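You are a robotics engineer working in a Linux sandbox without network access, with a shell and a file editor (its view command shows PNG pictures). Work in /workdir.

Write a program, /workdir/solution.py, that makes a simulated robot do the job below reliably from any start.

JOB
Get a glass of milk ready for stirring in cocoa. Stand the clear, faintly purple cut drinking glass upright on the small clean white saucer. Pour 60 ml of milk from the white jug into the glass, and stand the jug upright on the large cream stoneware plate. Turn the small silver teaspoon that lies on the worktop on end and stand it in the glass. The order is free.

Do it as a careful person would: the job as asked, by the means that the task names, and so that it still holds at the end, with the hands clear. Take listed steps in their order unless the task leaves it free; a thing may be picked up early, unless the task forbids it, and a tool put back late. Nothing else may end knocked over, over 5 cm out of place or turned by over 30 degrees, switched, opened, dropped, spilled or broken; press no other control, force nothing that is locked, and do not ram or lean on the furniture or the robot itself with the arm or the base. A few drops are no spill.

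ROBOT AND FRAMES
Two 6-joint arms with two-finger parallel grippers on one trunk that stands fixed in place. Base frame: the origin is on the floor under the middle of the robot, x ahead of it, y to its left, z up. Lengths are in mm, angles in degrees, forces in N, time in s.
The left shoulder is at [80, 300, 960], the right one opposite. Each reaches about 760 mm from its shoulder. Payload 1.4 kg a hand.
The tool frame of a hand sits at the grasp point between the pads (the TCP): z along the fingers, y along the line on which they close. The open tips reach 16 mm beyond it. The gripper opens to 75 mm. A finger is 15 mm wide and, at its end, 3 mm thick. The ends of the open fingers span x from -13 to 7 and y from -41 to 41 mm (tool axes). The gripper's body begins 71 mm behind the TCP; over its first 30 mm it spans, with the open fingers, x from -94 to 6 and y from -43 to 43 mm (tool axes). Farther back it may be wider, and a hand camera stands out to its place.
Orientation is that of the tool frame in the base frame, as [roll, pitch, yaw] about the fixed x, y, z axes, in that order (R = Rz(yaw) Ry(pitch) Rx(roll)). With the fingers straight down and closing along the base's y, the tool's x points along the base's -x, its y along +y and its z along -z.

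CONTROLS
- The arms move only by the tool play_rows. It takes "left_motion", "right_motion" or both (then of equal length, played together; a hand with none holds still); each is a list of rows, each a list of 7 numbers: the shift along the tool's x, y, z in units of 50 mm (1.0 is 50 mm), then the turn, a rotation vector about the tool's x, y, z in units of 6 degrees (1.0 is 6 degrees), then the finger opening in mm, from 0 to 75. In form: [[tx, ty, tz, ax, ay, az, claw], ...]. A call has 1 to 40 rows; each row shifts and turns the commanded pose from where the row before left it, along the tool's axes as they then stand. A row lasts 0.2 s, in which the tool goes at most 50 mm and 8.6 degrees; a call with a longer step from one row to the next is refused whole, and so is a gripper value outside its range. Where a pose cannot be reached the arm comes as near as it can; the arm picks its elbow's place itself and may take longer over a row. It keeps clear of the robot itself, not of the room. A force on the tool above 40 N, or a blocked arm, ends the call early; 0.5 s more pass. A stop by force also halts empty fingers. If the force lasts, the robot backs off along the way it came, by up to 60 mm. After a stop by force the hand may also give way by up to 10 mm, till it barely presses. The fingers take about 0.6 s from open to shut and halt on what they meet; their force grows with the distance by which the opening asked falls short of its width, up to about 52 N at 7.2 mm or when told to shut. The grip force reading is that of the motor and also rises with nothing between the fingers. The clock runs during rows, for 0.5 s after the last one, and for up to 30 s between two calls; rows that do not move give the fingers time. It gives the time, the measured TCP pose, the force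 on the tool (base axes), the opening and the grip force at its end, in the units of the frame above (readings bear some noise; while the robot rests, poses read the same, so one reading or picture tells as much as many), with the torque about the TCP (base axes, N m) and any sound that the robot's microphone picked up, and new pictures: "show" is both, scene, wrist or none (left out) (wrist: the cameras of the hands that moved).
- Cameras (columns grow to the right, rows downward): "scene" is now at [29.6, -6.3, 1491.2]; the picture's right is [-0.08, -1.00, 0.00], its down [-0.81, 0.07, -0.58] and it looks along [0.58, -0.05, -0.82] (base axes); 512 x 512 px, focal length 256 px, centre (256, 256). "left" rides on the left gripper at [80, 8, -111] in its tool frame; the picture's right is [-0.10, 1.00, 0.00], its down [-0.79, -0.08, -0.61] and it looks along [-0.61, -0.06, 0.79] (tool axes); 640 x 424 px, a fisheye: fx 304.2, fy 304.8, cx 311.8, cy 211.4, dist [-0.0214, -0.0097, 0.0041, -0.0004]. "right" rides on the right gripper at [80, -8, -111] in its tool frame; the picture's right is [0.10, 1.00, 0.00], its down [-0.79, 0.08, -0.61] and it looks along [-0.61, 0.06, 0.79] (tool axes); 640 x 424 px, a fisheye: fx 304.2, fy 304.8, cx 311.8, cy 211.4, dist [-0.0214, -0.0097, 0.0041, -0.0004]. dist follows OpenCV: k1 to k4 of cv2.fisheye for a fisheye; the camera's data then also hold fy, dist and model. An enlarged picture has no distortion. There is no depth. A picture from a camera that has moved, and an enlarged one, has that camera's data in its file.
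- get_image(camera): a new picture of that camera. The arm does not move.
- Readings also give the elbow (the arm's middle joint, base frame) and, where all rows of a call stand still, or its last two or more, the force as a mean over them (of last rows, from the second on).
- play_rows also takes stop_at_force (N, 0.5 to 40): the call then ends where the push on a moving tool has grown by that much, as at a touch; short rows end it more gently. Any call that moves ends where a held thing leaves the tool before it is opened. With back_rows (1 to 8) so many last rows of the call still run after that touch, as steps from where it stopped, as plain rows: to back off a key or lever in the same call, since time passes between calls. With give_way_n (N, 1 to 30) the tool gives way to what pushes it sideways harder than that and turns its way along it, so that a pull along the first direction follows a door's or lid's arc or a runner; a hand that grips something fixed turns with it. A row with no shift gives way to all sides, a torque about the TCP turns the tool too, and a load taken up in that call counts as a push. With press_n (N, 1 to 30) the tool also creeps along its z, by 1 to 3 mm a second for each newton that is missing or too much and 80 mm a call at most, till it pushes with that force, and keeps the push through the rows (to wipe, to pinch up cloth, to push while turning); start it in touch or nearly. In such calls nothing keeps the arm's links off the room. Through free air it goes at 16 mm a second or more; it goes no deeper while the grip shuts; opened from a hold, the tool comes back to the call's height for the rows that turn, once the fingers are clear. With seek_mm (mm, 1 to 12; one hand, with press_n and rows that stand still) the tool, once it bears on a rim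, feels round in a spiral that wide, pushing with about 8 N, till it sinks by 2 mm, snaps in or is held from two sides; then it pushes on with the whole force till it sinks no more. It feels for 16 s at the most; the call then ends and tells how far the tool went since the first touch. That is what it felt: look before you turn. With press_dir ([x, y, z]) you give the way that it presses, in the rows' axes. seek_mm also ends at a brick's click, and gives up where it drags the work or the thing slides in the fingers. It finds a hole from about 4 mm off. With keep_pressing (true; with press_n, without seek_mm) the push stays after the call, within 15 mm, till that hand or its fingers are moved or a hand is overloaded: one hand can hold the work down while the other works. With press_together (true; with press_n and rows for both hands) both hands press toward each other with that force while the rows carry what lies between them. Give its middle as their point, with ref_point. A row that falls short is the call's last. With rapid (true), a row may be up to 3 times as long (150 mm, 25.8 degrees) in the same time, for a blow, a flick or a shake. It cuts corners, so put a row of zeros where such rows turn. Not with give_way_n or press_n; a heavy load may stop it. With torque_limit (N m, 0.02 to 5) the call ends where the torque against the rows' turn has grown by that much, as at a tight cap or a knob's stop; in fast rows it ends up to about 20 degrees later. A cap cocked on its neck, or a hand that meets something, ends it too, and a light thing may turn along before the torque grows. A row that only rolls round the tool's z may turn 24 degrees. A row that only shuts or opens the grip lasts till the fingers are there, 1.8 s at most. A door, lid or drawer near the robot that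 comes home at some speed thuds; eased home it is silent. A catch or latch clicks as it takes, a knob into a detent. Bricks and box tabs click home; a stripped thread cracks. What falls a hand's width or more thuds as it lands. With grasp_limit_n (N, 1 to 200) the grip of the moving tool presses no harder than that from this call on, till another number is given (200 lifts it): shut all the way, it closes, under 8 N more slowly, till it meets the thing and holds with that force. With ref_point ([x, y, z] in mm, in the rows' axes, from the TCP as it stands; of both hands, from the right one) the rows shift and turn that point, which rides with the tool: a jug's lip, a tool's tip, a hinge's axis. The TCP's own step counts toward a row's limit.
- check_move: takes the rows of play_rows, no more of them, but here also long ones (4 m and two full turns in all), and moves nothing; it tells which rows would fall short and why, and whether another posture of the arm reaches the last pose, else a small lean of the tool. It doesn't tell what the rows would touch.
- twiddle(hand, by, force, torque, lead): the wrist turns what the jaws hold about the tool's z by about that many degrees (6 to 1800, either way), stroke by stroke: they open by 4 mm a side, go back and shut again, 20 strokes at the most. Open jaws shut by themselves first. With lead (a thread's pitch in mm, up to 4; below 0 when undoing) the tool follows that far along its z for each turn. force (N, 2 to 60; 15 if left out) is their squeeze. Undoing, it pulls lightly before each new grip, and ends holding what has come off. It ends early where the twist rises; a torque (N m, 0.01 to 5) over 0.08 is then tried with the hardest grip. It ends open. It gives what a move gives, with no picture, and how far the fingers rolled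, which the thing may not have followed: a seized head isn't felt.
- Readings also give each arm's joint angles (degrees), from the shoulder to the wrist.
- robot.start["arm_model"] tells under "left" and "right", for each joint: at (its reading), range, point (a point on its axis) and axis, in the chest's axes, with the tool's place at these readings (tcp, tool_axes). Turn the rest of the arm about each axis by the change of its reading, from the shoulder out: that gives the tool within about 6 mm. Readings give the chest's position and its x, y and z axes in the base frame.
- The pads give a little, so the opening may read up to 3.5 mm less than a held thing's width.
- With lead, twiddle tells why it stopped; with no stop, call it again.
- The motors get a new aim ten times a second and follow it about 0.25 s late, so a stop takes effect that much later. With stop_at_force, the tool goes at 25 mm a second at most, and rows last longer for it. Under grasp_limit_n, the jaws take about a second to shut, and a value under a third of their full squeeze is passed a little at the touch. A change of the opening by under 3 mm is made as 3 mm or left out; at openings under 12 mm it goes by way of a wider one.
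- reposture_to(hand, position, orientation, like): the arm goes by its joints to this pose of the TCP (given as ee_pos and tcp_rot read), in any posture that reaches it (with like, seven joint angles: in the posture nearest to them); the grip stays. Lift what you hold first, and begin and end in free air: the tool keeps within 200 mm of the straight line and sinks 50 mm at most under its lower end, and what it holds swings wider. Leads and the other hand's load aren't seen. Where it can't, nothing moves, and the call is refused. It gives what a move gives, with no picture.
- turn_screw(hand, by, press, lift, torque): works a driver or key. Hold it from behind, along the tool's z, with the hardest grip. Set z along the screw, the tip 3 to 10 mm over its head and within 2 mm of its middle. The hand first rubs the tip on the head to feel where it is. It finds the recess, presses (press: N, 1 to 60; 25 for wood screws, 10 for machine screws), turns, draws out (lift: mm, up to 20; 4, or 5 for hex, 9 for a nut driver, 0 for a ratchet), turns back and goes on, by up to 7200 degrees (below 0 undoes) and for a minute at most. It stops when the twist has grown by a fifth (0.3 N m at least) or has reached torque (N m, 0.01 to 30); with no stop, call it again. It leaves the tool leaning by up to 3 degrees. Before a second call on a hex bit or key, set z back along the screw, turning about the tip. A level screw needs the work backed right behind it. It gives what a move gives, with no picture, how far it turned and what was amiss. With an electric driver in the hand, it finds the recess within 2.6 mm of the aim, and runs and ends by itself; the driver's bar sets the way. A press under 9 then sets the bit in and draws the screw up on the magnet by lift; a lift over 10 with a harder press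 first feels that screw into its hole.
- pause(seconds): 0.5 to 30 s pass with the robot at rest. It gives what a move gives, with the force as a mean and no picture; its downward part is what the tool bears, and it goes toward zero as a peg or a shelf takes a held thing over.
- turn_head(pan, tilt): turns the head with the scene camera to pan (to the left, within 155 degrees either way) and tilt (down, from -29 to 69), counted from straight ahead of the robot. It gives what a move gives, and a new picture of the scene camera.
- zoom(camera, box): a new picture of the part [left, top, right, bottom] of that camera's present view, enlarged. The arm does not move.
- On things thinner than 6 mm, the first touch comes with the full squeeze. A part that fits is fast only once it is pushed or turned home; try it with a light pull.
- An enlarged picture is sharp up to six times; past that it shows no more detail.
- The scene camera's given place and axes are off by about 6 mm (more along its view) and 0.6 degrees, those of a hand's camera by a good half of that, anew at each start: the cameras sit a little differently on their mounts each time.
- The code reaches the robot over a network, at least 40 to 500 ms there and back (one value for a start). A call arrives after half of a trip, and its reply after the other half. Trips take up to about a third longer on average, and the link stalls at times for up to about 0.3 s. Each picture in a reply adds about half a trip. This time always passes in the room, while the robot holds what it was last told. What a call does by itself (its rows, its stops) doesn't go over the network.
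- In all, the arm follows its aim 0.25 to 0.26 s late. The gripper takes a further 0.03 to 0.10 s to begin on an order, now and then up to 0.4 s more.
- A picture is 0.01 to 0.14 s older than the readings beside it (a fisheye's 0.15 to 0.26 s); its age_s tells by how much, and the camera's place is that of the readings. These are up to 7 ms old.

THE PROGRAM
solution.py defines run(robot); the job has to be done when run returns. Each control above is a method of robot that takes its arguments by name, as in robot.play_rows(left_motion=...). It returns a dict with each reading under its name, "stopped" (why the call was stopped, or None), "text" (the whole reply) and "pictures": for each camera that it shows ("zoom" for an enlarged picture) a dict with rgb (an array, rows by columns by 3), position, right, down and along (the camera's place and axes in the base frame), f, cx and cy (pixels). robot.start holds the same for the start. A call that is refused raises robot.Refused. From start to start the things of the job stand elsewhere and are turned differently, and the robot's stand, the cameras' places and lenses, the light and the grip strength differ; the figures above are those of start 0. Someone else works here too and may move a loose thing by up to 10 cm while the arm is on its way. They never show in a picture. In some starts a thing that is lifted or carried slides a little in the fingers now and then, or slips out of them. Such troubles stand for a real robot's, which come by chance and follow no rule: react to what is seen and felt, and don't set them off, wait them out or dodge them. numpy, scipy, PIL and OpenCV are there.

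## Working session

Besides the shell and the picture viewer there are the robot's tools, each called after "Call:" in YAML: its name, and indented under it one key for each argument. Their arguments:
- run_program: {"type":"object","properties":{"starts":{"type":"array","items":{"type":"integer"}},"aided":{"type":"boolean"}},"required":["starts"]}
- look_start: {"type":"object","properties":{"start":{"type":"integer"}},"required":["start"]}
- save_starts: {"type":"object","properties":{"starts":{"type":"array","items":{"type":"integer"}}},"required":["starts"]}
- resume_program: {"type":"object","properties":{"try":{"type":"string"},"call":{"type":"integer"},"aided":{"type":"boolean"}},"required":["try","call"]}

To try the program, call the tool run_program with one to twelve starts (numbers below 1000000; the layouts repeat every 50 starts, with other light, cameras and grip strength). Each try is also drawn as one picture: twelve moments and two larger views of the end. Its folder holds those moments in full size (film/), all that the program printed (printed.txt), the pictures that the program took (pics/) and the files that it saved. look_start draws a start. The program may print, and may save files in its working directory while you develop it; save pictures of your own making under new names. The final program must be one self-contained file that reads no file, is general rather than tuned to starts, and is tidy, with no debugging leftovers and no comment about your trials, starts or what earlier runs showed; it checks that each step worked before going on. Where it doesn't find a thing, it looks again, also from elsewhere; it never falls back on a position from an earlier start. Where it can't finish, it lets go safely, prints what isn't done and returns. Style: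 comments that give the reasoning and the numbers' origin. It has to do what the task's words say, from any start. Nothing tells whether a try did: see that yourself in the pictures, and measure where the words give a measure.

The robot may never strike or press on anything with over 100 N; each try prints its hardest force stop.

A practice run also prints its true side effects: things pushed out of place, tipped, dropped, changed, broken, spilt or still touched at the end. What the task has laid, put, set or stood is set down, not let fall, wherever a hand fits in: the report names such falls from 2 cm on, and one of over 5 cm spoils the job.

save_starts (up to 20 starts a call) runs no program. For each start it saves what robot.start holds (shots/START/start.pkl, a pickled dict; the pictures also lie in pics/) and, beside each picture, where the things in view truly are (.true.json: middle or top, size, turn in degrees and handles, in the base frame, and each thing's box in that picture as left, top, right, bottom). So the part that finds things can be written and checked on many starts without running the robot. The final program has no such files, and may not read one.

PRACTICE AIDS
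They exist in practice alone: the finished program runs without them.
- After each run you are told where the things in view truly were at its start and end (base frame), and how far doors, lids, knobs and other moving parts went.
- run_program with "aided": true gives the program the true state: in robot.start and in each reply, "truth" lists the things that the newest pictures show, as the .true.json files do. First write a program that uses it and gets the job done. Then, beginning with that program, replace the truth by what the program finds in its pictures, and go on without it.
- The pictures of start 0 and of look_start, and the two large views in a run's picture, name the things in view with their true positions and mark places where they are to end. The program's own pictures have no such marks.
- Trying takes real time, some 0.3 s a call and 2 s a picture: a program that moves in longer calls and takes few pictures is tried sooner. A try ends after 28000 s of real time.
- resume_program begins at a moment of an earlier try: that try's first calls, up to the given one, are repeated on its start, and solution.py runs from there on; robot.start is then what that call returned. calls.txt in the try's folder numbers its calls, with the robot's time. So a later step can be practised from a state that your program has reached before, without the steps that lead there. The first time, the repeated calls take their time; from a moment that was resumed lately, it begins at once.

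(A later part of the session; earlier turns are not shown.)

```bash
cd /workdir; cat src/a_head.py src/b_robot.py
```

```text
"""Get a glass of milk ready for stirring in cocoa.

Lengths are in mm, angles in degrees, poses 4 x 4 matrices in the base frame.
"""
import collections
import contextlib
import itertools
import math

import cv2
import numpy as np
from scipy.spatial.distance import cdist
from scipy.spatial.transform import Rotation

TOP = 900.0                                 # height of the worktop
UP = np.array([0.0, 0.0, 1.0])
SIDE = {"left": 1.0, "right": -1.0}


class Trouble(Exception):
    """A step did not go as planned; the job looks again and starts that step anew."""


# ------------------------------------------------------------------------------------------------
# Geometry
# ------------------------------------------------------------------------------------------------

def cos_sin(angle):
    return math.cos(math.radians(angle)), math.sin(math.radians(angle))


def rx(angle):
    c, s = cos_sin(angle)
    return np.array([[1, 0, 0], [0, c, -s], [0, s, c]])


def ry(angle):
    c, s = cos_sin(angle)
    return np.array([[c, 0, s], [0, 1, 0], [-s, 0, c]])


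def rz(angle):
    c, s = cos_sin(angle)
    return np.array([[c, -s, 0], [s, c, 0], [0, 0, 1]])


def turn(vector):
    return Rotation.from_rotvec(vector, degrees=True).as_matrix()


def turn_vector(rotation):
    return Rotation.from_matrix(rotation).as_rotvec(degrees=True)


def pose(rotation, place):
    matrix = np.eye(4)
    matrix[:3, :3] = rotation
    matrix[:3, 3] = place
    return matrix


def inverse(matrix):
    return pose(matrix[:3, :3].T, -matrix[:3, :3].T @ matrix[:3, 3])


def moved(matrix, shift):
    return pose(matrix[:3, :3], matrix[:3, 3] + shift)


def apply(matrix, points):
    return np.asarray(points, float) @ matrix[:3, :3].T + matrix[:3, 3]


def level(azimuth):
    """The level unit vector at this azimuth."""
    return np.array([*cos_sin(azimuth), 0.0])


def azimuth_of(vector):
    return math.degrees(math.atan2(vector[1], vector[0]))


def wrap(angle):
    return (angle + 180) % 360 - 180


def unit(vectors):
    return vectors / np.maximum(np.linalg.norm(vectors, axis=-1, keepdims=True), 1e-9)


def apart(a, b):
    """Distance between two places as seen from above."""
    return math.hypot(a[0] - b[0], a[1] - b[1])


def gap(a, b):
    """Shift and turn between two poses."""
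    trace = np.sum(a[:3, :3] * b[:3, :3])
    return (np.linalg.norm(a[:3, 3] - b[:3, 3]),
            math.degrees(math.acos(min(1.0, max(-1.0, (trace - 1) / 2)))))


def straight(start, end, mm=20.0, degrees=5.0, least=1):
    """Poses on the straight way from start (left out) to end, at most so far apart."""
    shift, angle = gap(start, end)
    count = math.ceil(max(1, least, shift / mm, angle / degrees))
    vector = turn_vector(start[:3, :3].T @ end[:3, :3])
    return [pose(start[:3, :3] @ turn(vector * s), start[:3, 3] + (end[:3, 3] - start[:3, 3]) * s)
            for s in np.arange(1, count + 1) / count]


# ------------------------------------------------------------------------------------------------
# The arm as a mechanism
# ------------------------------------------------------------------------------------------------
# Joints: base yaw, shoulder, elbow, wrist pitch, wrist yaw, roll. Lengths and ranges are those of
# robot.start["arm_model"]; the elbow's range stops short of the straight arm, at 14 degrees.

UPPER_ARM, FOREARM, FOREARM_RISE, WRIST, HAND, HAND_DROP = 264.0, 245.0, 60.0, 74.0, 166.3, 44.0
LOWEST = np.array([-148.0, -88, 18, -88, -88, -118])
HIGHEST = np.array([148.0, 118, 175, 88, 88, 118])
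FINGERS_AHEAD = np.array([[0.0, 0, 1], [0, 1, 0], [-1, 0, 0]])     # level, the camera below them
MASSES = np.array([1.2, 1.0, 0.45, 0.4, 0.55])                      # kg, links from the upper arm on


def aim(azimuth, pitch, roll=0.0):
    """Orientation of fingers that point toward azimuth, by pitch below the level."""
    return rz(azimuth) @ ry(pitch) @ rx(roll) @ FINGERS_AHEAD


def chain(base, q):
    """A point on each joint's axis, these axes, and the tool's pose."""
    yawed = rz(q[0])
    shoulder = base + 20 * yawed[:, 0]
    elbow = shoulder + yawed @ ry(q[1]) @ [0, 0, UPPER_ARM]
    wrist = elbow + yawed @ ry(q[1] + q[2] - 90) @ [FOREARM, 0, FOREARM_RISE]
    pitched = yawed @ ry(q[1] + q[2] + q[3] - 90)
    palm = wrist + WRIST * pitched[:, 0]
    rolled = pitched @ rz(q[4]) @ rx(q[5])
    return (np.array([base, shoulder, elbow, wrist, palm, palm]),
            np.array([UP, yawed[:, 1], yawed[:, 1], yawed[:, 1], pitched[:, 2], rolled[:, 0]]),
            pose(rolled @ FINGERS_AHEAD, palm + rolled @ [HAND, 0, -HAND_DROP]))


def tool_at(base, q):
    return chain(base, q)[2]


def joints_for(base, tool):
    """The joint angles, elbow up, for tool poses; beyond the arm's length, those of the straight arm."""
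    palm = tool[..., :3, :] @ [-HAND_DROP, 0, -HAND, 1] - base
    yaw = np.arctan2(palm[..., 1], palm[..., 0])
    # The tool's three axes in the arm's plane: outward (real part), sideways (imaginary part), and up.
    flat = (tool[..., 0, :3] + 1j * tool[..., 1, :3]) * np.exp(-1j * yaw)[..., None]
    rise = tool[..., 2, :3]
    pitch = np.arctan2(-rise[..., 2], flat[..., 2].real)
    out = np.hypot(palm[..., 0], palm[..., 1]) - 20 - WRIST * np.cos(pitch)
    up = palm[..., 2] + WRIST * np.sin(pitch)
    lower = math.hypot(FOREARM, FOREARM_RISE)
    span = np.clip(np.hypot(out, up), 50, UPPER_ARM + lower - 1e-3)
    shoulder = np.arctan2(out, up) - np.arccos((UPPER_ARM ** 2 + span ** 2 - lower ** 2) / (2 * UPPER_ARM * span))
    elbow = (np.arccos((span ** 2 - UPPER_ARM ** 2 - lower ** 2) / (2 * UPPER_ARM * lower))
             + math.atan2(FOREARM_RISE, FOREARM))
    normal = flat.real * np.sin(pitch)[..., None] + rise * np.cos(pitch)[..., None]
    return wrap(np.degrees(np.stack([yaw, shoulder, elbow, pitch - shoulder - elbow + np.pi / 2,
                                     np.arcsin(np.clip(flat[..., 2].imag, -1, 1)),
                                     np.arctan2(normal[..., 1], -normal[..., 0])], -1)))


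def gravity_torques(q, load_at):
    """Joint torques (N m) from the arm's own weight, and from 1 N at load_at (tool frame)."""
    points, axes, tool = chain(np.zeros(3), q)
    middles = np.array([(points[1] + points[2]) / 2, (points[2] + points[3]) / 2, points[4],
                        points[4] + 40 * tool[:3, 2], points[4] + 80 * tool[:3, 2],
                        apply(tool, load_at)])
    levers = (middles[None] - points[:, None]) / 1000
    per_newton = levers[..., 0] * axes[:, None, 1] - levers[..., 1] * axes[:, None, 0]
    borne = np.arange(1, 6)[None] >= np.arange(6)[:, None]
    return (per_newton[:, :5] * borne) @ (9.81 * MASSES), per_newton[:, 5]


# ------------------------------------------------------------------------------------------------
# Cameras
# ------------------------------------------------------------------------------------------------

def camera_pose(picture):
    left, _, right = np.linalg.svd(np.array([picture[k] for k in ("right", "down", "along")]).T)
    return pose(left @ right, picture["position"])


def gripper_hulls(opening):
    """Corners (tool frame) of the gripper's body and fingers, a little oversize."""
    hulls = [np.array(list(itertools.product((-94, 7), (-46, 46), (-64, -108))), float)]
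    for side in (1, -1):
        corners = [(x, y, 19) for x in (-8, 6) for y in (-2, 5)]
        corners += [(x, y, z) for x in (-20, 7) for y, z in ((27, -40), (30, -66), (-10, -66))]
        corners += [(x, y, z) for x, z in ((-19, 0), (-64, -66)) for y in (-2, 6)]      # the fin
        hulls.append((np.array(corners) + [0, opening / 2, 0]) * [1, side, 1])
    return hulls


class View:
    """A picture, the true pose of its camera, and which of its pixels show the room."""

    def __init__(self, picture, camera):
        self.rgb = picture["rgb"]
        self.camera = camera
        self.eye = camera[:3, 3]
        self.focal = np.array([picture["f"], picture.get("fy", picture["f"])])
        self.centre = np.array([picture["cx"], picture["cy"]]) - 0.5    # pixel middles are whole
        self.fisheye = picture.get("dist") if picture.get("model") == "fisheye" else None
        self.size = np.array(self.rgb.shape[1::-1])
        self.clear = np.ones(self.rgb.shape[:2], np.uint8)
        if self.fisheye is not None:        # the lens's image circle ends 60 degrees off its axis
            rows, columns = np.indices(self.clear.shape)
            self.clear[np.hypot(columns - self.centre[0], rows - self.centre[1]) > self.focal[0]] = 0

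    def pixels(self, points):
        """Where points of the room lie in the picture."""
        local = (points - self.eye) @ self.camera[:3, :3]
        if self.fisheye is None:
            flat = local[..., :2] / np.maximum(local[..., 2:], 1e-3)
        else:
            radius = np.maximum(np.hypot(local[..., 0], local[..., 1]), 1e-9)
            angle = np.minimum(np.arctan2(radius, local[..., 2]), 1.5)
            bent = angle * np.polyval([*self.fisheye[::-1], 1.0], angle * angle)
            flat = local[..., :2] * (bent / radius)[..., None]
        return np.clip(flat * self.focal + self.centre, -9999, 9999)

    def hide(self, points):
        """Leave out what lies behind the convex hull of these points."""
        cv2.fillConvexPoly(self.clear, cv2.convexHull(np.round(self.pixels(points)).astype(np.int32)), 0)


def sample(image, pixels):
    """The image's values between pixels, for any array of pixel places; 0 outside it."""
    flat = pixels.reshape(-1, 2).astype(np.float32)
    padded = np.pad(flat, ((0, 1024 - len(flat) % 1024), (0, 0))).reshape(-1, 1024, 2)
    values = cv2.remap(image, padded, None, cv2.INTER_LINEAR)
    return values.reshape(-1, *image.shape[2:])[:len(flat)].reshape(pixels.shape[:-1] + image.shape[2:])


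# ------------------------------------------------------------------------------------------------
# Moving soft arms accurately
# ------------------------------------------------------------------------------------------------
# Measured on these arms: the motors yield by COMPLIANCE, stick within FRICTION of their aim, and the
# links beyond the encoders bend by about BEND. Commands lead the wanted pose by these amounts.

COMPLIANCE = np.degrees(1 / np.array([80.0, 80, 80, 10, 10, 10]))      # degrees per N m
FRICTION = np.array([0.2, 0.45, 0.5, 0.4, 0.35, 0.3])                   # degrees
BEND = np.array([0.0, 0.06, 0.06, 0.12, 0.87, 0.0])                     # degrees per N m
OPEN = 75.0


def read_pose(reply, hand):
    return pose(Rotation.from_euler("xyz", reply[hand + "_tcp_rot"], degrees=True).as_matrix(),
                reply[hand + "_ee_pos"])


class Arm:
    """What is known of one arm. All poses but 'command' are true ones, not the motors' readings."""

    def __init__(self, hand, reply):
        self.hand = hand
        self.read_base = np.array([60.0, 300.0 * SIDE[hand], 960.0])
        self.base = self.read_base          # the next four come from the calibration
        self.offset = np.zeros(6)           # true minus read joint angles
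        self.bend = BEND
        self.mount = np.eye(4)              # the hand camera's true pose in its given one
        self.load, self.load_at = 0.0, np.zeros(3)      # N, and where it hangs in the tool frame
        self.opening = OPEN
        self.restart(reply)

    def restart(self, reply):
        """Take the present pose as the commanded one, as it about is after a stop."""
        self.command = read_pose(reply, self.hand)
        self.goal = self.tool(reply)
        self.trim = np.zeros(6)             # what settling has added to the joints' commands
        self.heading = np.zeros(6)          # the way that each joint last turned, -1 to 1

    def misreading(self, q):
        """True minus read joint angles in this posture."""
        own, per_newton = gravity_torques(q, self.load_at)
        return self.offset + self.bend * (own + self.load * per_newton)

    def joints(self, reply):
        q = joints_for(self.read_base, read_pose(reply, self.hand))
        return q + self.misreading(q)

    def tool(self, reply):
        return tool_at(self.base, self.joints(reply))

    def camera(self, reply, picture):
        given = inverse(read_pose(reply, self.hand)) @ camera_pose(picture)
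        return self.tool(reply) @ given @ self.mount

    def leeway(self, tools):
        """Degrees that the tightest joint has left at these tool poses; negative out of reach."""
        q = joints_for(self.base, np.asarray(tools)) - self.offset
        return np.minimum(q - LOWEST, HIGHEST - q).min(-1)

    def by_joints(self, start, end, mm=35.0, degrees=7.0):
        """Poses on the way on which all joints turn evenly from start (left out) to end."""
        first, last = joints_for(self.base, start), joints_for(self.base, end)
        count = 4
        while True:
            way = [tool_at(self.base, first + (last - first) * k / count) for k in range(count + 1)]
            excess = (np.max([gap(a, b) for a, b in zip(way, way[1:])], axis=0) / [mm, degrees]).max()
            if excess <= 1:
                return way[1:]
            count = math.ceil(count * excess)

    def command_for(self, goal):
        """The pose to command so that the tool goes on from its last goal to this one."""
        q, last = joints_for(self.base, goal), joints_for(self.base, self.goal)
        self.goal = goal
        self.heading = np.clip(self.heading + (q - last) / 0.3, -1, 1)
        self.trim = self.trim * math.exp(-np.abs(q - last).max() / 25)      # it holds only nearby
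        sag = COMPLIANCE * self.load * gravity_torques(q, self.load_at)[1]
        return tool_at(self.read_base, q - self.misreading(q) - sag + FRICTION * self.heading + self.trim)

    def rows(self, way):
        """Rows for play_rows that lead the tool through these poses."""
        rows = []
        for goal in way:
            command = self.command_for(goal)
            # The elbow of a stretched arm races for a small step, and a load then sets the arm swinging.
            elbow = joints_for(self.read_base, np.array([self.command, command]))[:, 2]
            least = np.ptp(elbow) / 2.5 if self.load > 1 and elbow.min() < 50 else 1
            for step in straight(self.command, command, 48, 8.4, least):            # a row's limits
                change = inverse(self.command) @ step
                rows.append([*(change[:3, 3] / 50), *(turn_vector(change[:3, :3]) / 6), self.opening])
                self.command = step
        return [[float(value) for value in row] for row in rows]


class Body:
    """The robot: moves in true poses, and pictures with true camera poses."""

    def __init__(self, robot):
        self.robot = robot
        self.reply = robot.start
        self.arms = {hand: Arm(hand, robot.start) for hand in SIDE}
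        self.head_error = np.eye(4)         # the scene camera's true pose in its given one
        self.head_picture = robot.start["pictures"]["scene"]

    def tool(self, hand):
        return self.arms[hand].tool(self.reply)

    def width(self, hand):
        return self.reply[hand + "_grip_width"]

    def play(self, ways, **options):
        """Lead one hand or both through their lists of poses."""
        rows = {hand: self.arms[hand].rows(way) for hand, way in ways.items()}
        length = max(map(len, rows.values()))
        for hand, own in rows.items():
            own += [[0.0] * 6 + [float(self.arms[hand].opening)]] * (length - len(own))
        for first in range(0, length, 40):
            self.reply = self.robot.play_rows(
                **{hand + "_motion": own[first:first + 40] for hand, own in rows.items()}, **options)
            if self.reply["stopped"]:
                for hand in ways:
                    self.arms[hand].restart(self.reply)
                raise Trouble("the move was stopped: " + self.reply["stopped"])
        for hand in ways:
            arm = self.arms[hand]
            shift, angle = gap(self.tool(hand), arm.goal)
            if shift > 12 or angle > 3: NOTE('off', hand, '%.0f %.1f' % (shift, angle))
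            if self.astray(hand) and arm.load > 1:          # it may only be swinging
                self.reply = self.robot.pause(seconds=2)
            if self.astray(hand):
                arm.command = arm.command_for(self.tool(hand))
                raise Trouble(f"the {hand} arm has not followed")

    def astray(self, hand):
        """Whether the tool is farther from its goal than sag and friction explain.

        An arm that cannot follow is not stopped, and takes the next rows from where it has got to.
        """
        shift, angle = gap(self.tool(hand), self.arms[hand].goal)
        return shift > 32 or angle > 7

    def settle(self, hand, within=1.2, rounds=3):
        """Take out what friction and load leave between the tool and its goal."""
        arm = self.arms[hand]
        for _ in range(rounds):
            if gap(self.tool(hand), arm.goal)[0] < within:
                break
            arm.trim = arm.trim + 0.7 * (joints_for(arm.base, arm.goal) - arm.joints(self.reply))
            self.play({hand: [arm.goal]})

    def resync(self, hand):
        """Rows are relative, so set the commanded pose outright. For a hand in free air."""
        arm = self.arms[hand]
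        command = arm.command_for(arm.goal)
        angles = Rotation.from_matrix(command[:3, :3]).as_euler("xyz", degrees=True)
        try:
            self.reply = self.robot.reposture_to(hand=hand, position=command[:3, 3].tolist(),
                                                 orientation=angles.tolist(),
                                                 like=list(self.reply[hand + "_joint angles"]))
            arm.command = command
        except self.robot.Refused:          # nothing has moved; settling takes out what drift there is
            pass

    def hand_picture(self, hand):
        return self.robot.get_image(camera=hand)["pictures"][hand]

    def hand_view(self, hand, picture=None):
        picture = picture or self.hand_picture(hand)
        view = View(picture, self.arms[hand].camera(self.reply, picture))
        for hull in gripper_hulls(self.width(hand)):
            view.hide(apply(self.tool(hand), hull))
        return view

    def head_view(self, corners, focal):
        """The part of the scene camera's view that holds these points, joined from enlargements."""
        whole = self.head_picture
        camera = camera_pose(whole) @ self.head_error
        pixels = View(whole, camera).pixels(np.asarray(corners, float))
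        side = int(512 * whole["f"] / focal)
        low, high = np.clip(pixels.min(0), 0, 512).astype(int), np.clip(pixels.max(0), 0, 512).astype(int)
        extent = np.maximum(high - low, side)
        low = np.clip((low + high - extent) // 2, 0, 512 - extent)
        scale = 512 / side
        joined = {"f": whole["f"] * scale, "cx": (whole["cx"] - low[0]) * scale,
                  "cy": (whole["cy"] - low[1]) * scale,
                  "rgb": np.zeros((*(extent[::-1] * scale).astype(int), 3), np.uint8)}
        counts = np.ceil((extent - 2) / (side - 2)).astype(int)
        for left, top in itertools.product(*(np.linspace(low[k], low[k] + extent[k] - side, counts[k])
                                             .astype(int).tolist() for k in (0, 1))):
            part = self.robot.zoom(camera="scene", box=[left, top, left + side, top + side])
            part = part["pictures"]["zoom"]
            ratio = joined["f"] / part["f"]
            place = np.array([[ratio, 0, joined["cx"] - 0.5 - ratio * (part["cx"] - 0.5)],
                              [0, ratio, joined["cy"] - 0.5 - ratio * (part["cy"] - 0.5)]])
            cv2.warpAffine(part["rgb"], place, joined["rgb"].shape[1::-1], joined["rgb"],
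                           cv2.INTER_CUBIC, cv2.BORDER_TRANSPARENT)
        view = View(joined, camera)
        view.clear[~view.rgb.any(2)] = 0
        for hand in SIDE:
            self.hide_arm(view, hand)
        return view

    def hide_arm(self, view, hand):
        arm = self.arms[hand]
        joints, _, tool = chain(arm.base, arm.joints(self.reply))
        box = np.array(list(itertools.product((-1, 1), repeat=3)))
        for a, b in zip(joints[1:5], [*joints[2:5], apply(tool, [-44, 0, -120])]):
            view.hide(np.concatenate([a + 36 * box, b + 36 * box]))
        view.hide(apply(tool, np.concatenate([[80, 0, -111] + 20 * box, [0, 0, -135] + 12 * box])))
        for hull in gripper_hulls(self.width(hand)):
            view.hide(apply(tool, hull))
```

```bash
cd /workdir; cat src/c_calibrate.py src/d_things.py
```

```text
# ------------------------------------------------------------------------------------------------
# Calibration
# ------------------------------------------------------------------------------------------------
# The joints' readings are off by degrees, which is 10 to 20 mm at the fingers, while the glass leaves
# the open fingers 4 mm a side. So both hands photograph the back of the worktop from many postures,
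# and the joint offsets and camera mounts are sought under which all rays to a detail meet in a point.

def details(view, scale):
    """SIFT details of a view: their rays (camera frame) and descriptors.

    The view is first redrawn upright over azimuth and elevation, at scale pixels a radian, so that
    a detail looks alike however the camera is rolled.
    """
    def rays(columns, rows):
        azimuth, elevation = 1.7 - columns / scale, 0.6 - rows / scale
        return np.stack([np.cos(elevation) * np.cos(azimuth), np.cos(elevation) * np.sin(azimuth),
                         np.sin(elevation)], -1)

    pixels = view.pixels(view.eye + rays(*np.meshgrid(np.arange(3.4 * scale), np.arange(1.9 * scale))))
    clear = cv2.erode(sample(view.clear, pixels), np.ones((13, 13), np.uint8))
    left, top, width, height = cv2.boundingRect(clear)
    part = np.s_[top:top + height, left:left + width]
    grey = cv2.remap(cv2.cvtColor(view.rgb, cv2.COLOR_RGB2GRAY), pixels[part].astype(np.float32), None,
                     cv2.INTER_CUBIC)
    sift = cv2.SIFT_create(2500, contrastThreshold=0.02)
    spots = {spot.pt: cv2.KeyPoint(*spot.pt, spot.size, 0, spot.response, spot.octave)
             for spot in sift.detect(grey, clear[part])}
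    if len(spots) < 30:
        return np.zeros((0, 3)), np.zeros((0, 128), np.float32)
    spots, descriptors = sift.compute(grey, list(spots.values()))
    places = np.array([spot.pt for spot in spots]) + [left, top] - 0.25     # OpenCV's SIFT bias
    return (rays(*places.T) @ view.camera[:3, :3],
            np.sqrt(descriptors / descriptors.sum(1, keepdims=True)))


def pair_up(first, second):
    """Numbers of the details that two views share, checked against their epipolar geometry."""
    if min(len(first[0]), len(second[0])) == 0:
        return []
    likeness = first[1] @ second[1].T
    own, other = np.arange(len(likeness)), likeness.argmax(1)
    best, mutual = likeness[own, other], likeness.argmax(0)[other] == own
    likeness[own, other] = 0
    distinct = mutual & (1 - best < 0.78 ** 2 * (1 - likeness.max(1)))      # Lowe's ratio test
    own, other = own[distinct], other[distinct]
    if len(own) < 20:
        return []
    a, b = first[0][own], second[0][other]
    _, fits = cv2.findEssentialMat(a[:, :2] / a[:, 2:], b[:, :2] / b[:, 2:], np.eye(3), cv2.RANSAC,
                                   0.99, 0.004, 100)
    if fits is None or fits.sum() < 16:
        return []
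    return list(zip(own[fits.ravel() > 0], other[fits.ravel() > 0]))


def sightings(found):
    """For all details seen at least three times: the view's number, the detail's, and the ray."""
    parent = {}

    def root(node):
        while parent.setdefault(node, node) != node:
            node = parent[node]
        return node

    for i, j in itertools.combinations(range(len(found)), 2):
        for a, b in pair_up(found[i], found[j]):
            parent[root((j, b))] = root((i, a))
    tracks = {}
    for node in list(parent):
        tracks.setdefault(root(node), []).append(node)
    tracks = [track for track in tracks.values() if len({i for i, _ in track}) == len(track) >= 3]
    if len(tracks) < 100:
        raise Trouble("the cameras share too few details for a calibration")
    seen = [(i, number, found[i][0][a]) for number, track in enumerate(tracks) for i, a in track]
    return tuple(np.array(column) for column in zip(*seen))


def adjust(cameras_for, spread, which, detail, rays):
    """Bundle adjustment of the unknowns of cameras_for, whose prior is 0 with this spread.

    Each camera may also deviate by the joints' play (0.12 degrees, 0.6 mm). Wrong matches lose
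    their weight as the tolerance shrinks. Returns the unknowns and the share of rays that fit.
    """
    count, unknowns = len(cameras_for(0 * spread)), len(spread)
    prior = 1 / np.r_[spread, np.tile([0.12] * 3 + [0.6] * 3, count)] ** 2
    state = np.zeros(len(prior))
    points = None
    for sweep in range(36):
        model = cameras_for(state[:unknowns])
        if sweep % 6 == 0:
            nudged = [cameras_for(state[:unknowns] + 0.01 * step) for step in np.eye(unknowns)]
            slopes = [np.hstack([turn_vector(other[:, :3, :3] @ model[:, :3, :3].transpose(0, 2, 1)),
                                 other[:, :3, 3] - model[:, :3, 3]]).ravel() / 0.01 for other in nudged]
            slopes = np.hstack([np.transpose(slopes), np.eye(6 * count)])
        play = state[unknowns:].reshape(-1, 6)
        eyes = (model[:, :3, 3] + play[:, 3:])[which]
        seen = np.einsum("nij,nj->ni", (turn(play[:, :3]) @ model[:, :3, :3])[which], rays)
        if points is None:                  # begin where the rays meet the worktop or a wall behind it
            depth = np.minimum((950 - eyes[:, 0]) / np.maximum(seen[:, 0], 0.3),
                               (TOP - eyes[:, 2]) / np.minimum(seen[:, 2], -0.01))
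            points = np.zeros((detail.max() + 1, 3))
            np.add.at(points, detail, (eyes + seen * depth[:, None]) / np.bincount(detail)[detail, None])
        distance = np.linalg.norm(points[detail] - eyes, axis=1)
        toward = (points[detail] - eyes) / distance[:, None]
        miss = toward - seen
        tolerance = max(0.0015, 0.08 * 0.85 ** sweep)       # radians; half a pixel in the end
        weight = 1 / (tolerance ** 2 + (miss ** 2).sum(1))
        by_point = (np.eye(3) - toward[:, :, None] * toward[:, None]) / distance[:, None, None]
        by_camera = np.concatenate([np.radians(np.cross(np.eye(3), seen[:, None])), -by_point], 2)

        def summed(index, size, a, b):
            total = np.zeros((size, a.shape[2], b.shape[2]))
            np.add.at(total, index, weight[:, None, None] * a.transpose(0, 2, 1) @ b)
            return total

        # Normal equations, with the points eliminated (Schur complement).
        many = len(points)
        point_inverse = np.linalg.inv(summed(detail, many, by_point, by_point) + np.eye(3) / 100 ** 2)
        point_pull = summed(detail, many, by_point, miss[..., None])
        link = summed(detail * count + which, many * count, by_camera, by_point).reshape(many, -1, 3)
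        reduced = link @ point_inverse
        normal = -np.tensordot(reduced, link, ([0, 2], [0, 2]))
        for k, block in enumerate(summed(which, count, by_camera, by_camera)):
            normal[6 * k:6 * k + 6, 6 * k:6 * k + 6] += block
        pull = summed(which, count, by_camera, miss[..., None]).ravel() - (reduced @ point_pull).sum(0)[:, 0]
        step = -np.linalg.solve(slopes.T @ normal @ slopes + np.diag(prior), slopes.T @ pull + prior * state)
        state += step
        points -= (point_inverse @ (point_pull + ((slopes @ step) @ link)[..., None]))[..., 0]
    return state[:unknowns], float(np.mean(np.linalg.norm(miss, axis=1) < 0.004))


def calibrate(body, head_view, shots):
    """Fit both arms and the scene camera to the shots: (hand, reply, details of its picture)."""
    def cameras_for(unknowns):
        for arm, own in zip(body.arms.values(), unknowns[6:].reshape(2, 17)):
            arm.offset, arm.mount = own[:6], pose(turn(own[6:9]), own[9:12])
            arm.bend = BEND + np.r_[0, 0, 0, own[12:14], 0]
            # With the fingers down in front of the shoulder, the read place is nearly right,
            # however far off the angles are. That ties the arms to the base frame.
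            tool = pose(aim(0, 90), [420, arm.read_base[1], TOP])
            q = joints_for(arm.read_base, tool)
            arm.base = tool[:3, 3] - tool_at(np.zeros(3), q + arm.misreading(q))[:3, 3] + own[14:]
        body.head_error = pose(turn(unknowns[:3]), unknowns[3:6])
        return np.array([camera_pose(body.head_picture) @ body.head_error]
                        + [body.arms[hand].camera(reply, reply["pictures"][hand]) for hand, reply, _ in shots])

    # Spreads as the robot's description gives them. For an arm: joint offsets (the wrist is the
    # loose part), the camera's turn and shift, the wrist's bending, and the arm's place.
    arm_spread = [0.4, 0.3, 0.3, 3.0, 2.5, 3.0] + [0.3] * 3 + [3.0, 3.0, 4.0] + [0.1] * 2 + [1.5] * 3
    spread = np.array([0.6] * 3 + [6.0, 6.0, 10.0] + arm_spread * 2)
    seen = sightings([details(head_view, 700)] + [found for _, _, found in shots])
    unknowns, share = adjust(cameras_for, spread, *seen)
    cameras_for(unknowns * (share >= 0.5))
    for arm in body.arms.values():
        arm.goal = arm.tool(body.reply)
    if share < 0.5:
        raise Trouble("the calibration does not fit the pictures")


# ------------------------------------------------------------------------------------------------
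# The things and how they look
# ------------------------------------------------------------------------------------------------
# Shapes were measured in side views. A thing's place is the middle of its foot; the spoon's lies
# under its bowl. Yaw points to the jug's spout, and along the spoon toward its bowl.

GLASS_WALL = np.array([(31.5, 0), (36.3, 6), (36.7, 12), (37.3, 30), (36.3, 50), (35.3, 70), (34, 90),
                       (33, 100), (32.5, 110)])                                 # radius, height
GLASS_FLOOR, GLASS_HEIGHT = 8.0, 110.0
JUG_WALL = np.array([(27.5, 0), (31, 9), (34, 18), (36.8, 30), (37.4, 38), (36, 46), (33.3, 58), (30, 72),
                     (29, 85), (30.5, 100)])
JUG_LIP = np.array([37.0, 0.0, 100.0])
JUG_HANDLE = np.array([(-39, 0, 87.5), (-49, 0, 88.5), (-62.5, 0, 84), (-71, 0, 73.5), (-72.5, 0, 63),
                       (-67.5, 0, 50.5), (-57, 0, 38), (-47.5, 0, 31)])             # the tube's middle
SPOON_EDGE = np.array([(-118, 3.5, 2), (-112, 5.3, 2), (-95, 5, 3.5), (-70, 4, 8), (-45, 2.8, 12.5),
                       (-27, 2.8, 13), (-21, 6, 11), (-15, 11.5, 10), (-5, 14.3, 9), (5, 13.7, 8.5),
                       (14, 10, 8), (19, 5.5, 7.5), (21, 0, 7.5)])              # along, across, height
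SAUCER_RADIUS, SAUCER_RIM = 64.5, 19.0
PLATE_RADIUS, PLATE_RIM = 139.5, 23.0
Dish = collections.namedtuple("Dish", "radii heights")                          # of its upper side
DISHES = {"saucer": Dish((36, 47, SAUCER_RADIUS), (6, 14, SAUCER_RIM)),
          "plate": Dish((88, 100, PLATE_RADIUS), (8, 17, PLATE_RIM))}


def ring(radius, height, count):
    angles = np.linspace(0, 2 * np.pi, count, endpoint=False)
    return np.stack([radius * np.cos(angles), radius * np.sin(angles), np.full(count, float(height))], 1)


def along_curve(corners, count):
    """Evenly spread points of a polygon line, with its directions there."""
    run = np.r_[0, np.cumsum(np.linalg.norm(np.diff(corners, axis=0), axis=1))]
    marks = np.linspace(0, run[-1], 2 * count + 1)
    points = np.stack([np.interp(marks, run, column) for column in corners.T], 1)
    return points[1::2], unit(points[2::2] - points[:-1:2])


def circle_edges(radius, height, count):
    points = ring(radius, height, count)
    return np.stack([points, unit(np.cross(UP, points))], 1)


def wall_edges(wall, eye, count):
    """Where rays from the eye graze a turned wall, and the directions of that outline."""
    points, slopes = along_curve(wall, count)
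    radius, height, flare = points[:, 0], points[:, 1], slopes[:, 0] / slopes[:, 1]
    cosine = (radius - flare * (height - eye[2])) / max(math.hypot(eye[0], eye[1]), 1.0)
    edges = []
    for side in (1, -1):
        angle = math.atan2(eye[1], eye[0]) + side * np.arccos(np.clip(cosine, -1, 1))
        place = np.stack([radius * np.cos(angle), radius * np.sin(angle), height], 1)
        normal = np.stack([np.cos(angle), np.sin(angle), -flare], 1)
        edges.append(np.stack([place, unit(np.cross(normal, place - eye))], 1)[np.abs(cosine) < 1])
    return np.concatenate(edges)


def unhidden(edges, wall, eye):
    """The edges that a turned solid does not hide from the eye."""
    points = edges[:, None, 0] + unit(eye - edges[:, None, 0]) * np.arange(4.0, 130, 6)[:, None]
    inside = np.hypot(points[..., 0], points[..., 1]) < np.interp(points[..., 2], wall[:, 1], wall[:, 0] - 1, 0, 0)
    return edges[~inside.any(1)]


def facing(wall, eye, heights, angles):
    """Points on the side of a turned wall that faces the eye."""
    return np.array([level(azimuth_of(eye) + angle) * np.interp(height, wall[:, 1], wall[:, 0]) + UP * height
                     for height in heights for angle in angles])


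# A look holds, in the thing's own frame and for an eye in that frame: its edges (point and
# direction), points where the picture is plain, points where it is busy, and further edges that show
# only at some yaws. Without 'turned', it holds only what looks alike at any yaw.

Look = collections.namedtuple("Look", "edges plain busy further", defaults=(np.zeros((0, 3)), np.zeros((0, 2, 3))))


def glass_look(eye, turned):
    edges = [wall_edges(GLASS_WALL, eye, 20), circle_edges(30.3, GLASS_HEIGHT - 1, 32),
             unhidden(circle_edges(32.3, 1, 32), GLASS_WALL + [0.5, 0], eye)]
    beside = facing(GLASS_WALL + [12, 0], eye, range(0, 46, 15), (-90, 90))
    before = facing(GLASS_WALL + [11, 0], eye, [0], range(-60, 61, 30))
    plain = np.concatenate([beside, before])
    # A low eye sees what stands far behind, not the worktop. Milk hides the cut pattern low down.
    return Look(np.concatenate(edges), plain[plain[:, 2] < 0.3 * eye[2] - 15],
                facing(GLASS_WALL, eye, range(45, 106, 10), range(-60, 61, 20)))


def jug_look(eye, turned):
    rim = circle_edges(28.3, 99, 32)
    wall = np.concatenate([wall_edges(JUG_WALL, eye, 22), unhidden(circle_edges(28.5, 1, 24), JUG_WALL, eye)])
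    plain = facing(JUG_WALL, eye, range(30, 80, 12), range(-50, 51, 20))
    if not turned:
        return Look(np.concatenate([wall, rim]), plain)
    middle, directions = along_curve(JUG_HANDLE, 16)
    across = 4.7 * unit(np.cross(directions, middle - eye))
    handle = np.concatenate([np.stack([middle + side * across, directions], 1) for side in (1, -1)])
    spout = [np.stack(along_curve(np.array([(23, 19.5 * side, 99), (31, 10 * side, 99.5), (37, 2 * side, 100)]), 4), 1)
             for side in (1, -1)]
    return Look(np.concatenate([wall, rim[rim[:, 0, 0] < 23], *spout]),
                plain[plain[:, 0] > -1.3 * np.abs(plain[:, 1])],        # not under the handle or its shadow
                further=unhidden(handle, JUG_WALL, eye))


def spoon_look(eye, turned):
    bowl = np.concatenate([ring(5, 7, 5), ring(11, 8, 9)])
    if not turned:
        return Look(circle_edges(16, 9, 24), ring(30, 0, 16), bowl)
    # The bowl counts double, as any straight edge passes for the handle.
    sides = [np.stack(along_curve(part * [1, side, 1], 21), 1)
             for part in (SPOON_EDGE[:6], SPOON_EDGE[5:]) for side in (1, -1)]
    around = [(along, side * (14 if along < -35 else 26), 0) for along in range(-120, 30, 12) for side in (1, -1)]
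    return Look(np.concatenate(sides), np.array(around + [(-130, 0, 0), (32, 0, 0)], float), bowl)


def saucer_look(eye, turned):
    return Look(circle_edges(SAUCER_RADIUS, SAUCER_RIM, 64), ring(47, 14, 24))


def plate_look(eye, turned):
    return Look(circle_edges(PLATE_RADIUS, PLATE_RIM, 96), ring(118, 19, 32))


LOOKS = {"glass": glass_look, "jug": jug_look, "spoon": spoon_look, "saucer": saucer_look,
         "plate": plate_look}


def edge_field(rgb, blur):
    """For each pixel: its edge's direction (as a doubled angle, so without sign) and edginess, 0 to 1.

    Slopes are taken of the logarithm, which leaves brightness and colour cast out. A slope of
    2.5 % a pixel, some three times the grain, counts half.
    """
    image = cv2.GaussianBlur(np.log(rgb.astype(np.float32) + 25), (0, 0), 0.7)
    dx, dy = (cv2.Sobel(image, -1, *order, scale=1 / 8) for order in ((1, 0), (0, 1)))
    tensor = np.stack([(dx * dx - dy * dy).mean(2), (2 * dx * dy).mean(2), (dx * dx + dy * dy).mean(2)], 2)
    tensor = cv2.GaussianBlur(tensor, (0, 0), blur)
    return tensor / (tensor[..., 2:] + 0.025 ** 2)


def relative_colours(view):
    """The logarithm of each pixel's colour over the view's usual one, which is the worktop's."""
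    colours = cv2.GaussianBlur(np.log(view.rgb.astype(np.float32) + 25), (0, 0), 1.5)
    return colours - np.median(colours[view.clear > 0][::7], axis=0)


def tint(colours):
    return np.linalg.norm(colours - colours.mean(-1, keepdims=True), axis=-1)


class Finder:
    """Finds a thing in a view by laying its outline on the picture's edges."""

    def __init__(self, view, name, around):
        self.view, self.look, self.has_yaw = view, LOOKS[name], name in ("jug", "spoon")
        scale = np.clip(view.focal[0] / np.linalg.norm(around - view.eye), 0.7, 2.5)      # pixels a mm
        clear = cv2.erode(view.clear, np.ones((5, 5), np.uint8)).astype(np.float32)[..., None]
        self.coarse, self.fine = (np.concatenate([edge_field(view.rgb, size) * clear, clear], 2)
                                  for size in (1.6 * scale, 0.5))
        self.fine[..., :2] = cv2.GaussianBlur(self.fine[..., :2].copy(), (0, 0), max(0.8, 0.8 * scale))

    def scores(self, field, frame, shifts, turned=True):
        """How well the thing fits the picture, up to about 1, at the frame moved by each shift."""
        outline, plain, busy, further = self.look(apply(inverse(frame), self.view.eye), turned)
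        edges = np.concatenate([outline, further])
        points = apply(frame, np.concatenate([edges[:, 0], plain, busy]))
        count = len(edges)
        way = self.view.pixels(apply(frame, edges[:, 0] + edges[:, 1])) - self.view.pixels(points[:count])
        length, way = np.linalg.norm(way, axis=1), unit(way)        # an edge counts as long as it shows
        wanted = -length[:, None] * np.stack([way[:, 0] ** 2 - way[:, 1] ** 2, 2 * way[:, 0] * way[:, 1]], 1)
        values = sample(field, self.view.pixels(points + shifts[:, None]))
        fit, flat, rough = np.split(values, [count, count + len(plain)], axis=1)
        # What is out of sight does not count against a place, as long as 60 % of the outline shows.
        # Further edges count by how much better they fit than chance, lest a yaw win by hiding them.
        main = np.arange(count) < len(outline)
        shown = np.maximum(fit[..., 3] @ (length * main), 0.6 * length @ main + 1e-9)
        score = ((fit[..., :2] * wanted).sum((1, 2)) - 0.2 * fit[..., 3] @ (length * ~main)) / shown
        if len(busy):
            score *= np.minimum(rough[..., 2].sum(1) / np.maximum(rough[..., 3].sum(1), 0.6 * len(busy)) / 0.7, 1)
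        return score - 0.75 * np.maximum(flat[..., 2].sum(1) / (flat[..., 3].sum(1) + 1e-3) - 0.15, 0)

    def candidates(self, low, high, height, count):
        """The likeliest places between two corners, on a 4 mm grid, whatever the yaw."""
        shifts = grid(22, 4)
        places, scores = [], []
        for x, y in itertools.product(*(np.arange(low[k] + 22, high[k] + 22, 48) for k in (0, 1))):
            places.append(shifts + [x, y, height])
            scores.append(self.scores(self.coarse, pose(np.eye(3), [x, y, height]), shifts, False))
        places, scores = np.concatenate(places), np.concatenate(scores)
        found = []
        for _ in range(count):
            found.append(places[scores.argmax()])
            scores[np.linalg.norm(places - found[-1], axis=1) < 14] = -9
        return found

    def refine(self, frame, yaws=(0,), normal=UP):
        """Score and frame of the best fit near a frame: turned by these yaws, shifted across the normal."""
        across = level(azimuth_of(normal) + 90)
        stages = [(self.coarse, 8, 2.0, yaws), (self.fine, 4, 1.0, np.arange(-6, 7, 2)),
                  (self.fine, 1.5, 0.3, np.arange(-2, 2.1, 0.5))]
        for field, reach, step, yaws in stages:
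            shifts = grid(reach, step) @ np.array([across, np.cross(across, normal), normal])
            frames = [frame @ pose(rz(yaw), 0) for yaw in (yaws if self.has_yaw else [0])]
            scores = np.array([self.scores(field, each, shifts) for each in frames])
            best = np.unravel_index(scores.argmax(), scores.shape)
            frame = moved(frames[best[0]], shifts[best[1]])
        return float(scores.max()), frame

    def shown(self, frame):
        """The share of the thing's outline that nothing hides in this frame."""
        edges = self.look(apply(inverse(frame), self.view.eye), True).edges
        return np.mean(sample(self.view.clear, self.view.pixels(apply(frame, edges[:, 0]))) > 0)

    def doubt(self, frame, colours):
        """What speaks against a fit. The job's things are all but grey, and their plain parts all alike."""
        edges, plain, *_ = self.look(apply(inverse(frame), self.view.eye), True)
        pixels = [self.view.pixels(apply(frame, points)) for points in (edges[:, 0], plain)]
        outline, flat = (sample(colours, each)[sample(self.view.clear, each) > 0] for each in pixels)
        if not len(outline) or not len(flat):
            return 1.0
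        unseen = 1 - min(len(outline) / len(edges), len(flat) / len(plain))
        return (2 * max(0.0, tint(outline).mean() - 0.12) + 0.3 * unseen
                + np.interp(flat.std(0).mean(), [0.12, 0.18], [0, 0.22]))

    def search(self, low, high, height, count):
        """The fits at the likeliest places between two corners."""
        fits = [self.refine(pose(np.eye(3), place), range(0, 360, 6))
                for place in self.candidates(low, high, height, count)]
        colours = relative_colours(self.view)
        return [(score - self.doubt(frame, colours), frame) for score, frame in fits]


def grid(reach, step):
    marks = np.arange(-reach, reach + step / 2, step)
    return np.array([(x, y, 0.0) for x in marks for y in marks])
```

```bash
cd /workdir; cat src/e_room.py src/g_milk.py
```

```text
# ------------------------------------------------------------------------------------------------
# The room: what stands where, and what is in the way
# ------------------------------------------------------------------------------------------------
# Everything is enclosed in upright discs. For a thing, in its own frame: x, y, bottom, top, radius.

BULK = {"glass": [(0, 0, 0, GLASS_HEIGHT, 38)],
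        "jug": [(0, 0, 0, 101, 38), (-50, 0, 25, 95, 13), (-67, 0, 38, 90, 11)],
        "spoon": [(0, 0, 0, 13, 21)] + [(x, 0, 0, 15, 11) for x in (-30, -50, -70, -90, -110)],
        "saucer": [(0, 0, 0, SAUCER_RIM, SAUCER_RADIUS)],
        "plate": [(0, 0, 0, PLATE_RIM, PLATE_RADIUS)]}
SPOON_IN_GLASS = (0, 0, 100, 145, 48)       # its handle may lean over the rim at any side
FOOT = 30.0                                 # about the radius on which glass and jug stand
NEAR, FAR = np.array([250.0, -620.0]), np.array([830.0, 620.0])     # corners of the arms' range


def lattice(xs, ys, zs):
    return np.stack(np.meshgrid(xs, ys, zs, indexing="ij"), 3).astype(float)


def front_edge(view, behind):
    """The x of the worktop's front edge, which lies before the given x.

    It is the first line across the whole worktop, coming from the back: the sheen on the edge's
    rounding, some 12 mm in. The median across leaves the things out.
    """
    xs = np.arange(behind, NEAR[0], -1.0)
    pixels = view.pixels(lattice(xs, np.arange(-400, 500, 4), [TOP])[:, :, 0])
    grey = sample(np.log(view.rgb.astype(np.float32).mean(2) + 10), pixels)
    lines = np.nonzero(np.abs(np.median(grey[3:] - grey[:-3], axis=1)) > 0.045)[0]
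    return (xs[lines[0]] if len(lines) else behind) - 12


def find_clutter(view, edge):
    """Discs (x, y, top, radius) around all that the view's clear part shows on the worktop.

    Bare worktop is of one hue, without sharp edges, and in one piece with its front strip. On any
    other spot something may stand, as high as the line of sight stays off bare worktop.
    """
    points = lattice(np.arange(edge + 30, FAR[0], 12), np.arange(-756, 757, 12), TOP + np.arange(0, 140, 5))
    pixels = view.pixels(points)
    strip = pixels[:6, 8:-20, 0]            # from the right end to the sink
    colours = relative_colours(view)
    colours -= np.median(sample(colours, strip[:, 27:]), axis=(0, 1))
    alike = (tint(colours) < 0.16) & (colours.mean(2) > -0.7)
    smooth = edge_field(view.rgb, 1.5)[..., 2] < 0.6
    pieces = cv2.connectedComponents(view.clear * (alike & smooth), connectivity=4)[1]
    votes = np.bincount(sample(pieces.astype(np.float32), np.round(strip)).astype(int).ravel())
    covered = view.clear * ~np.isin(pieces, np.nonzero(votes[1:] > 15)[0] + 1)
    covered = cv2.morphologyEx(covered, cv2.MORPH_OPEN, np.ones((7, 7), np.uint8))      # specks
    heights = 5.0 * np.cumprod(sample(covered, pixels), axis=2).sum(2)
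    return np.insert(points[:, :, 0] + UP * heights[..., None], 3, 8, axis=2)[heights > 0]


def mouth_changed(before, after, glass):
    """Whether two views from one place differ over the glass. A spoon changes 150 square mm and more."""
    pixels = after.pixels(glass + lattice(range(-60, 51), range(-50, 51), [GLASS_HEIGHT + 10]))
    change = sample(relative_colours(after) - relative_colours(before), pixels).mean(3)
    return int(np.sum(np.abs(change - np.median(change)) > 0.1)) > 40


class Room:
    def __init__(self):
        self.things = {}                    # name: frame; the spoon only while it lies about
        self.spoon_in_glass = False
        self.edge = NEAR[0]
        self.clutter = np.zeros((0, 4))

    def place(self, name):
        return self.things[name][:3, 3]

    @contextlib.contextmanager
    def supposing(self, name, frame):
        """For planning ahead: as if a thing stood in this frame."""
        stands, self.things[name] = self.things[name], frame
        yield
        self.things[name] = stands

    def seated(self, frame):
        """The frame in which a glass or jug stands at that spot; on a dish's slope it leans inward."""
        place, upright = frame[:3, 3], rz(azimuth_of(frame[:3, 1]) - 90)
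        for name, dish in DISHES.items():
            if name in self.things and (off := apart(place, self.place(name))) < dish.radii[-1] + FOOT - 10:
                inner, outer = off - FOOT, min(off + FOOT, dish.radii[-1])
                low, high = np.interp([inner, outer], *dish)
                slope = (high - low) / (outer - inner)
                lean = math.degrees(math.atan(slope)) * level(azimuth_of(self.place(name) - place) + 90)
                return pose(turn(lean) @ upright, [*place[:2], TOP + low + FOOT * slope])
        return pose(upright, [*place[:2], TOP])

    def bulk(self, name):
        return np.array(BULK[name] + [SPOON_IN_GLASS] * (name == "glass" and self.spoon_in_glass), float)

    def hide(self, view, name):
        """Leave a thing out of a view."""
        for x, y, bottom, top, radius in self.bulk(name):
            rings = np.concatenate([ring(radius + 6, height, 16) for height in (bottom - 3, top + 3)])
            view.hide(apply(self.things[name], rings + [x, y, 0]))

    def obstacles(self, *without):
        """Discs (x, y, top, radius) around everything; the worktop is one with a huge radius."""
        discs = [self.clutter] * ("clutter" not in without)
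        discs += [[(self.edge + 1e6, 0, TOP, 1e6)]] * ("worktop" not in without)
        for name, frame in self.things.items():
            if name not in without:
                bulk = self.bulk(name)
                discs.append(np.column_stack([apply(frame, bulk[:, [0, 1, 3]]), bulk[:, 4]]))
        return np.concatenate(discs)

    def set_clutter(self, discs):
        """Its heights are upper bounds, which are plainly too high right beside a known thing."""
        known = self.obstacles("clutter", "worktop")
        self.clutter = discs[(cdist(discs[:, :2], known[:, :2]) - known[:, 3]).min(1) > 24]


def needed_lift(discs, obstacles, margin):
    """How far moving discs (pose, disc; x, y, bottom, radius) have to rise to clear the obstacles.

    The margin, one number or one for each pose, is kept both beside and above them.
    """
    margin = np.broadcast_to(np.reshape(margin, (-1, 1)), discs.shape[:2]).ravel()
    flat = discs.reshape(-1, 4)
    reach = obstacles[:, 3:] + flat[:, 3].max() + margin.max()
    near = obstacles[((obstacles[:, :2] + reach > flat[:, :2].min(0))
                      & (obstacles[:, :2] - reach < flat[:, :2].max(0))).all(1)
                     & (obstacles[:, 2] + margin.max() > flat[:, 2].min())]
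    beside = cdist(flat[:, :2], near[:, :2]) - near[:, 3] < (flat[:, 3] + margin)[:, None]
    tops = np.where(beside, near[:, 2], -np.inf).max(1, initial=-np.inf)
    return np.maximum(tops + margin - flat[:, 2], 0).reshape(discs.shape[:2]).max(1)


def discs_at(frames, parts):
    """The discs of parts (x, y, z, radius, depth of its bottom below z) that ride in these frames."""
    frames = np.asarray(frames)
    places = parts[:, :3] @ frames[..., :3, :3].swapaxes(-1, -2) + frames[..., None, :3, 3]
    return np.concatenate([places - UP * parts[:, 4:], np.broadcast_to(parts[:, 3:4], (*places.shape[:-1], 1))], -1)


def hand_parts(opening):
    """Balls that enclose the fingers with their fins, the gripper's body, its camera and the wrist."""
    balls = [(80, 0, -111, 24), (40, 0, -120, 22), (-44, 0, -135, 42), (-44, 0, -190, 40)]
    for side in (1, -1):
        balls += [(x, side * (opening / 2 + out), z, radius) for x, out, z, radius
                  in ((-2, 2, 10, 7), (-3, 5, -9, 10), (-5, 10, -31, 15), (-6, 12, -55, 18),
                      (-20, 3, -22, 10), (-35, 5, -45, 14), (-60, 4, -62, 12))]
        balls += [(x, side * 22, -93, 27) for x in (-18, -70)]
    return np.array([(*ball, ball[3]) for ball in balls], float)


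def arm_balls(arm, tools, opening):
    """Balls (x, y, z, radius) around the hand, the forearm and the bulky upper arm at each of these poses."""
    parts, balls = hand_parts(opening), []
    for tool in tools:
        joints = chain(arm.base, joints_for(arm.base, tool))[0]
        balls += [np.column_stack([apply(tool, parts[:, :3]), parts[:, 3]]),
                  np.insert(np.linspace(joints[2], joints[3], 6), 3, 42, axis=1),
                  np.insert(np.linspace(joints[1], joints[2], 5)[:-1], 3, 65, axis=1)]
    return np.concatenate(balls)


# ------------------------------------------------------------------------------------------------
# Measuring the milk
# ------------------------------------------------------------------------------------------------
# Seen from the side, milk is an even light band that begins at the glass's floor; above it, the cut
# pattern makes the wall busy. Both ends are read from one picture, so the camera's pitch drops out.

MILK = 60.0                                 # ml
ML_PER_MM = 3.7                             # the glass is 68.6 mm wide inside
ML_PER_DEGREE = 4.5                         # the most that the jug gives for a degree of tilt
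RIPPLES = 2.0                               # ml that it reads more right after a pour than at rest
BLURRED_ENDS = 0.7                          # mm that the band seems shorter than it is
WALL_HEIGHTS = np.arange(-4, 45, 0.1)


def unrolled_wall(view, glass):
    """The picture of the glass's near wall by height (rows) and angle (columns)."""
    toward = azimuth_of(view.eye - glass)
    ways = np.array([level(toward + angle) for angle in np.arange(-50, 50.1, 0.5)])
    points = glass + 35 * ways + UP * WALL_HEIGHTS[:, None, None]
    return sample(view.rgb.astype(np.float32), view.pixels(points))


def read_milk(wall):
    """The millilitres that an unrolled wall shows; under about 25 it shows none."""
    light = cv2.GaussianBlur(np.log(wall.mean(2) + 10), (0, 0), 3, sigmaY=1.5)
    slope = np.percentile(np.abs(np.gradient(light, WALL_HEIGHTS, axis=0)), 70, axis=1)
    busy = slope > 0.04                     # a mm; ten times what the grain gives
    inside = GLASS_FLOOR + 6                # above the floor even if the heights are 4 mm off
    bottom = WALL_HEIGHTS[busy & (WALL_HEIGHTS < inside)].max(initial=0)
    top = WALL_HEIGHTS[busy & (WALL_HEIGHTS > inside)].min(initial=WALL_HEIGHTS[-1])
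    if bottom < GLASS_FLOOR - 5 or busy[WALL_HEIGHTS > 32].mean() < 0.35:
        raise Trouble("the glass is not where the milk goes")
    return ML_PER_MM * (top - bottom + BLURRED_ENDS) if top - bottom > 4 else 0.0
```

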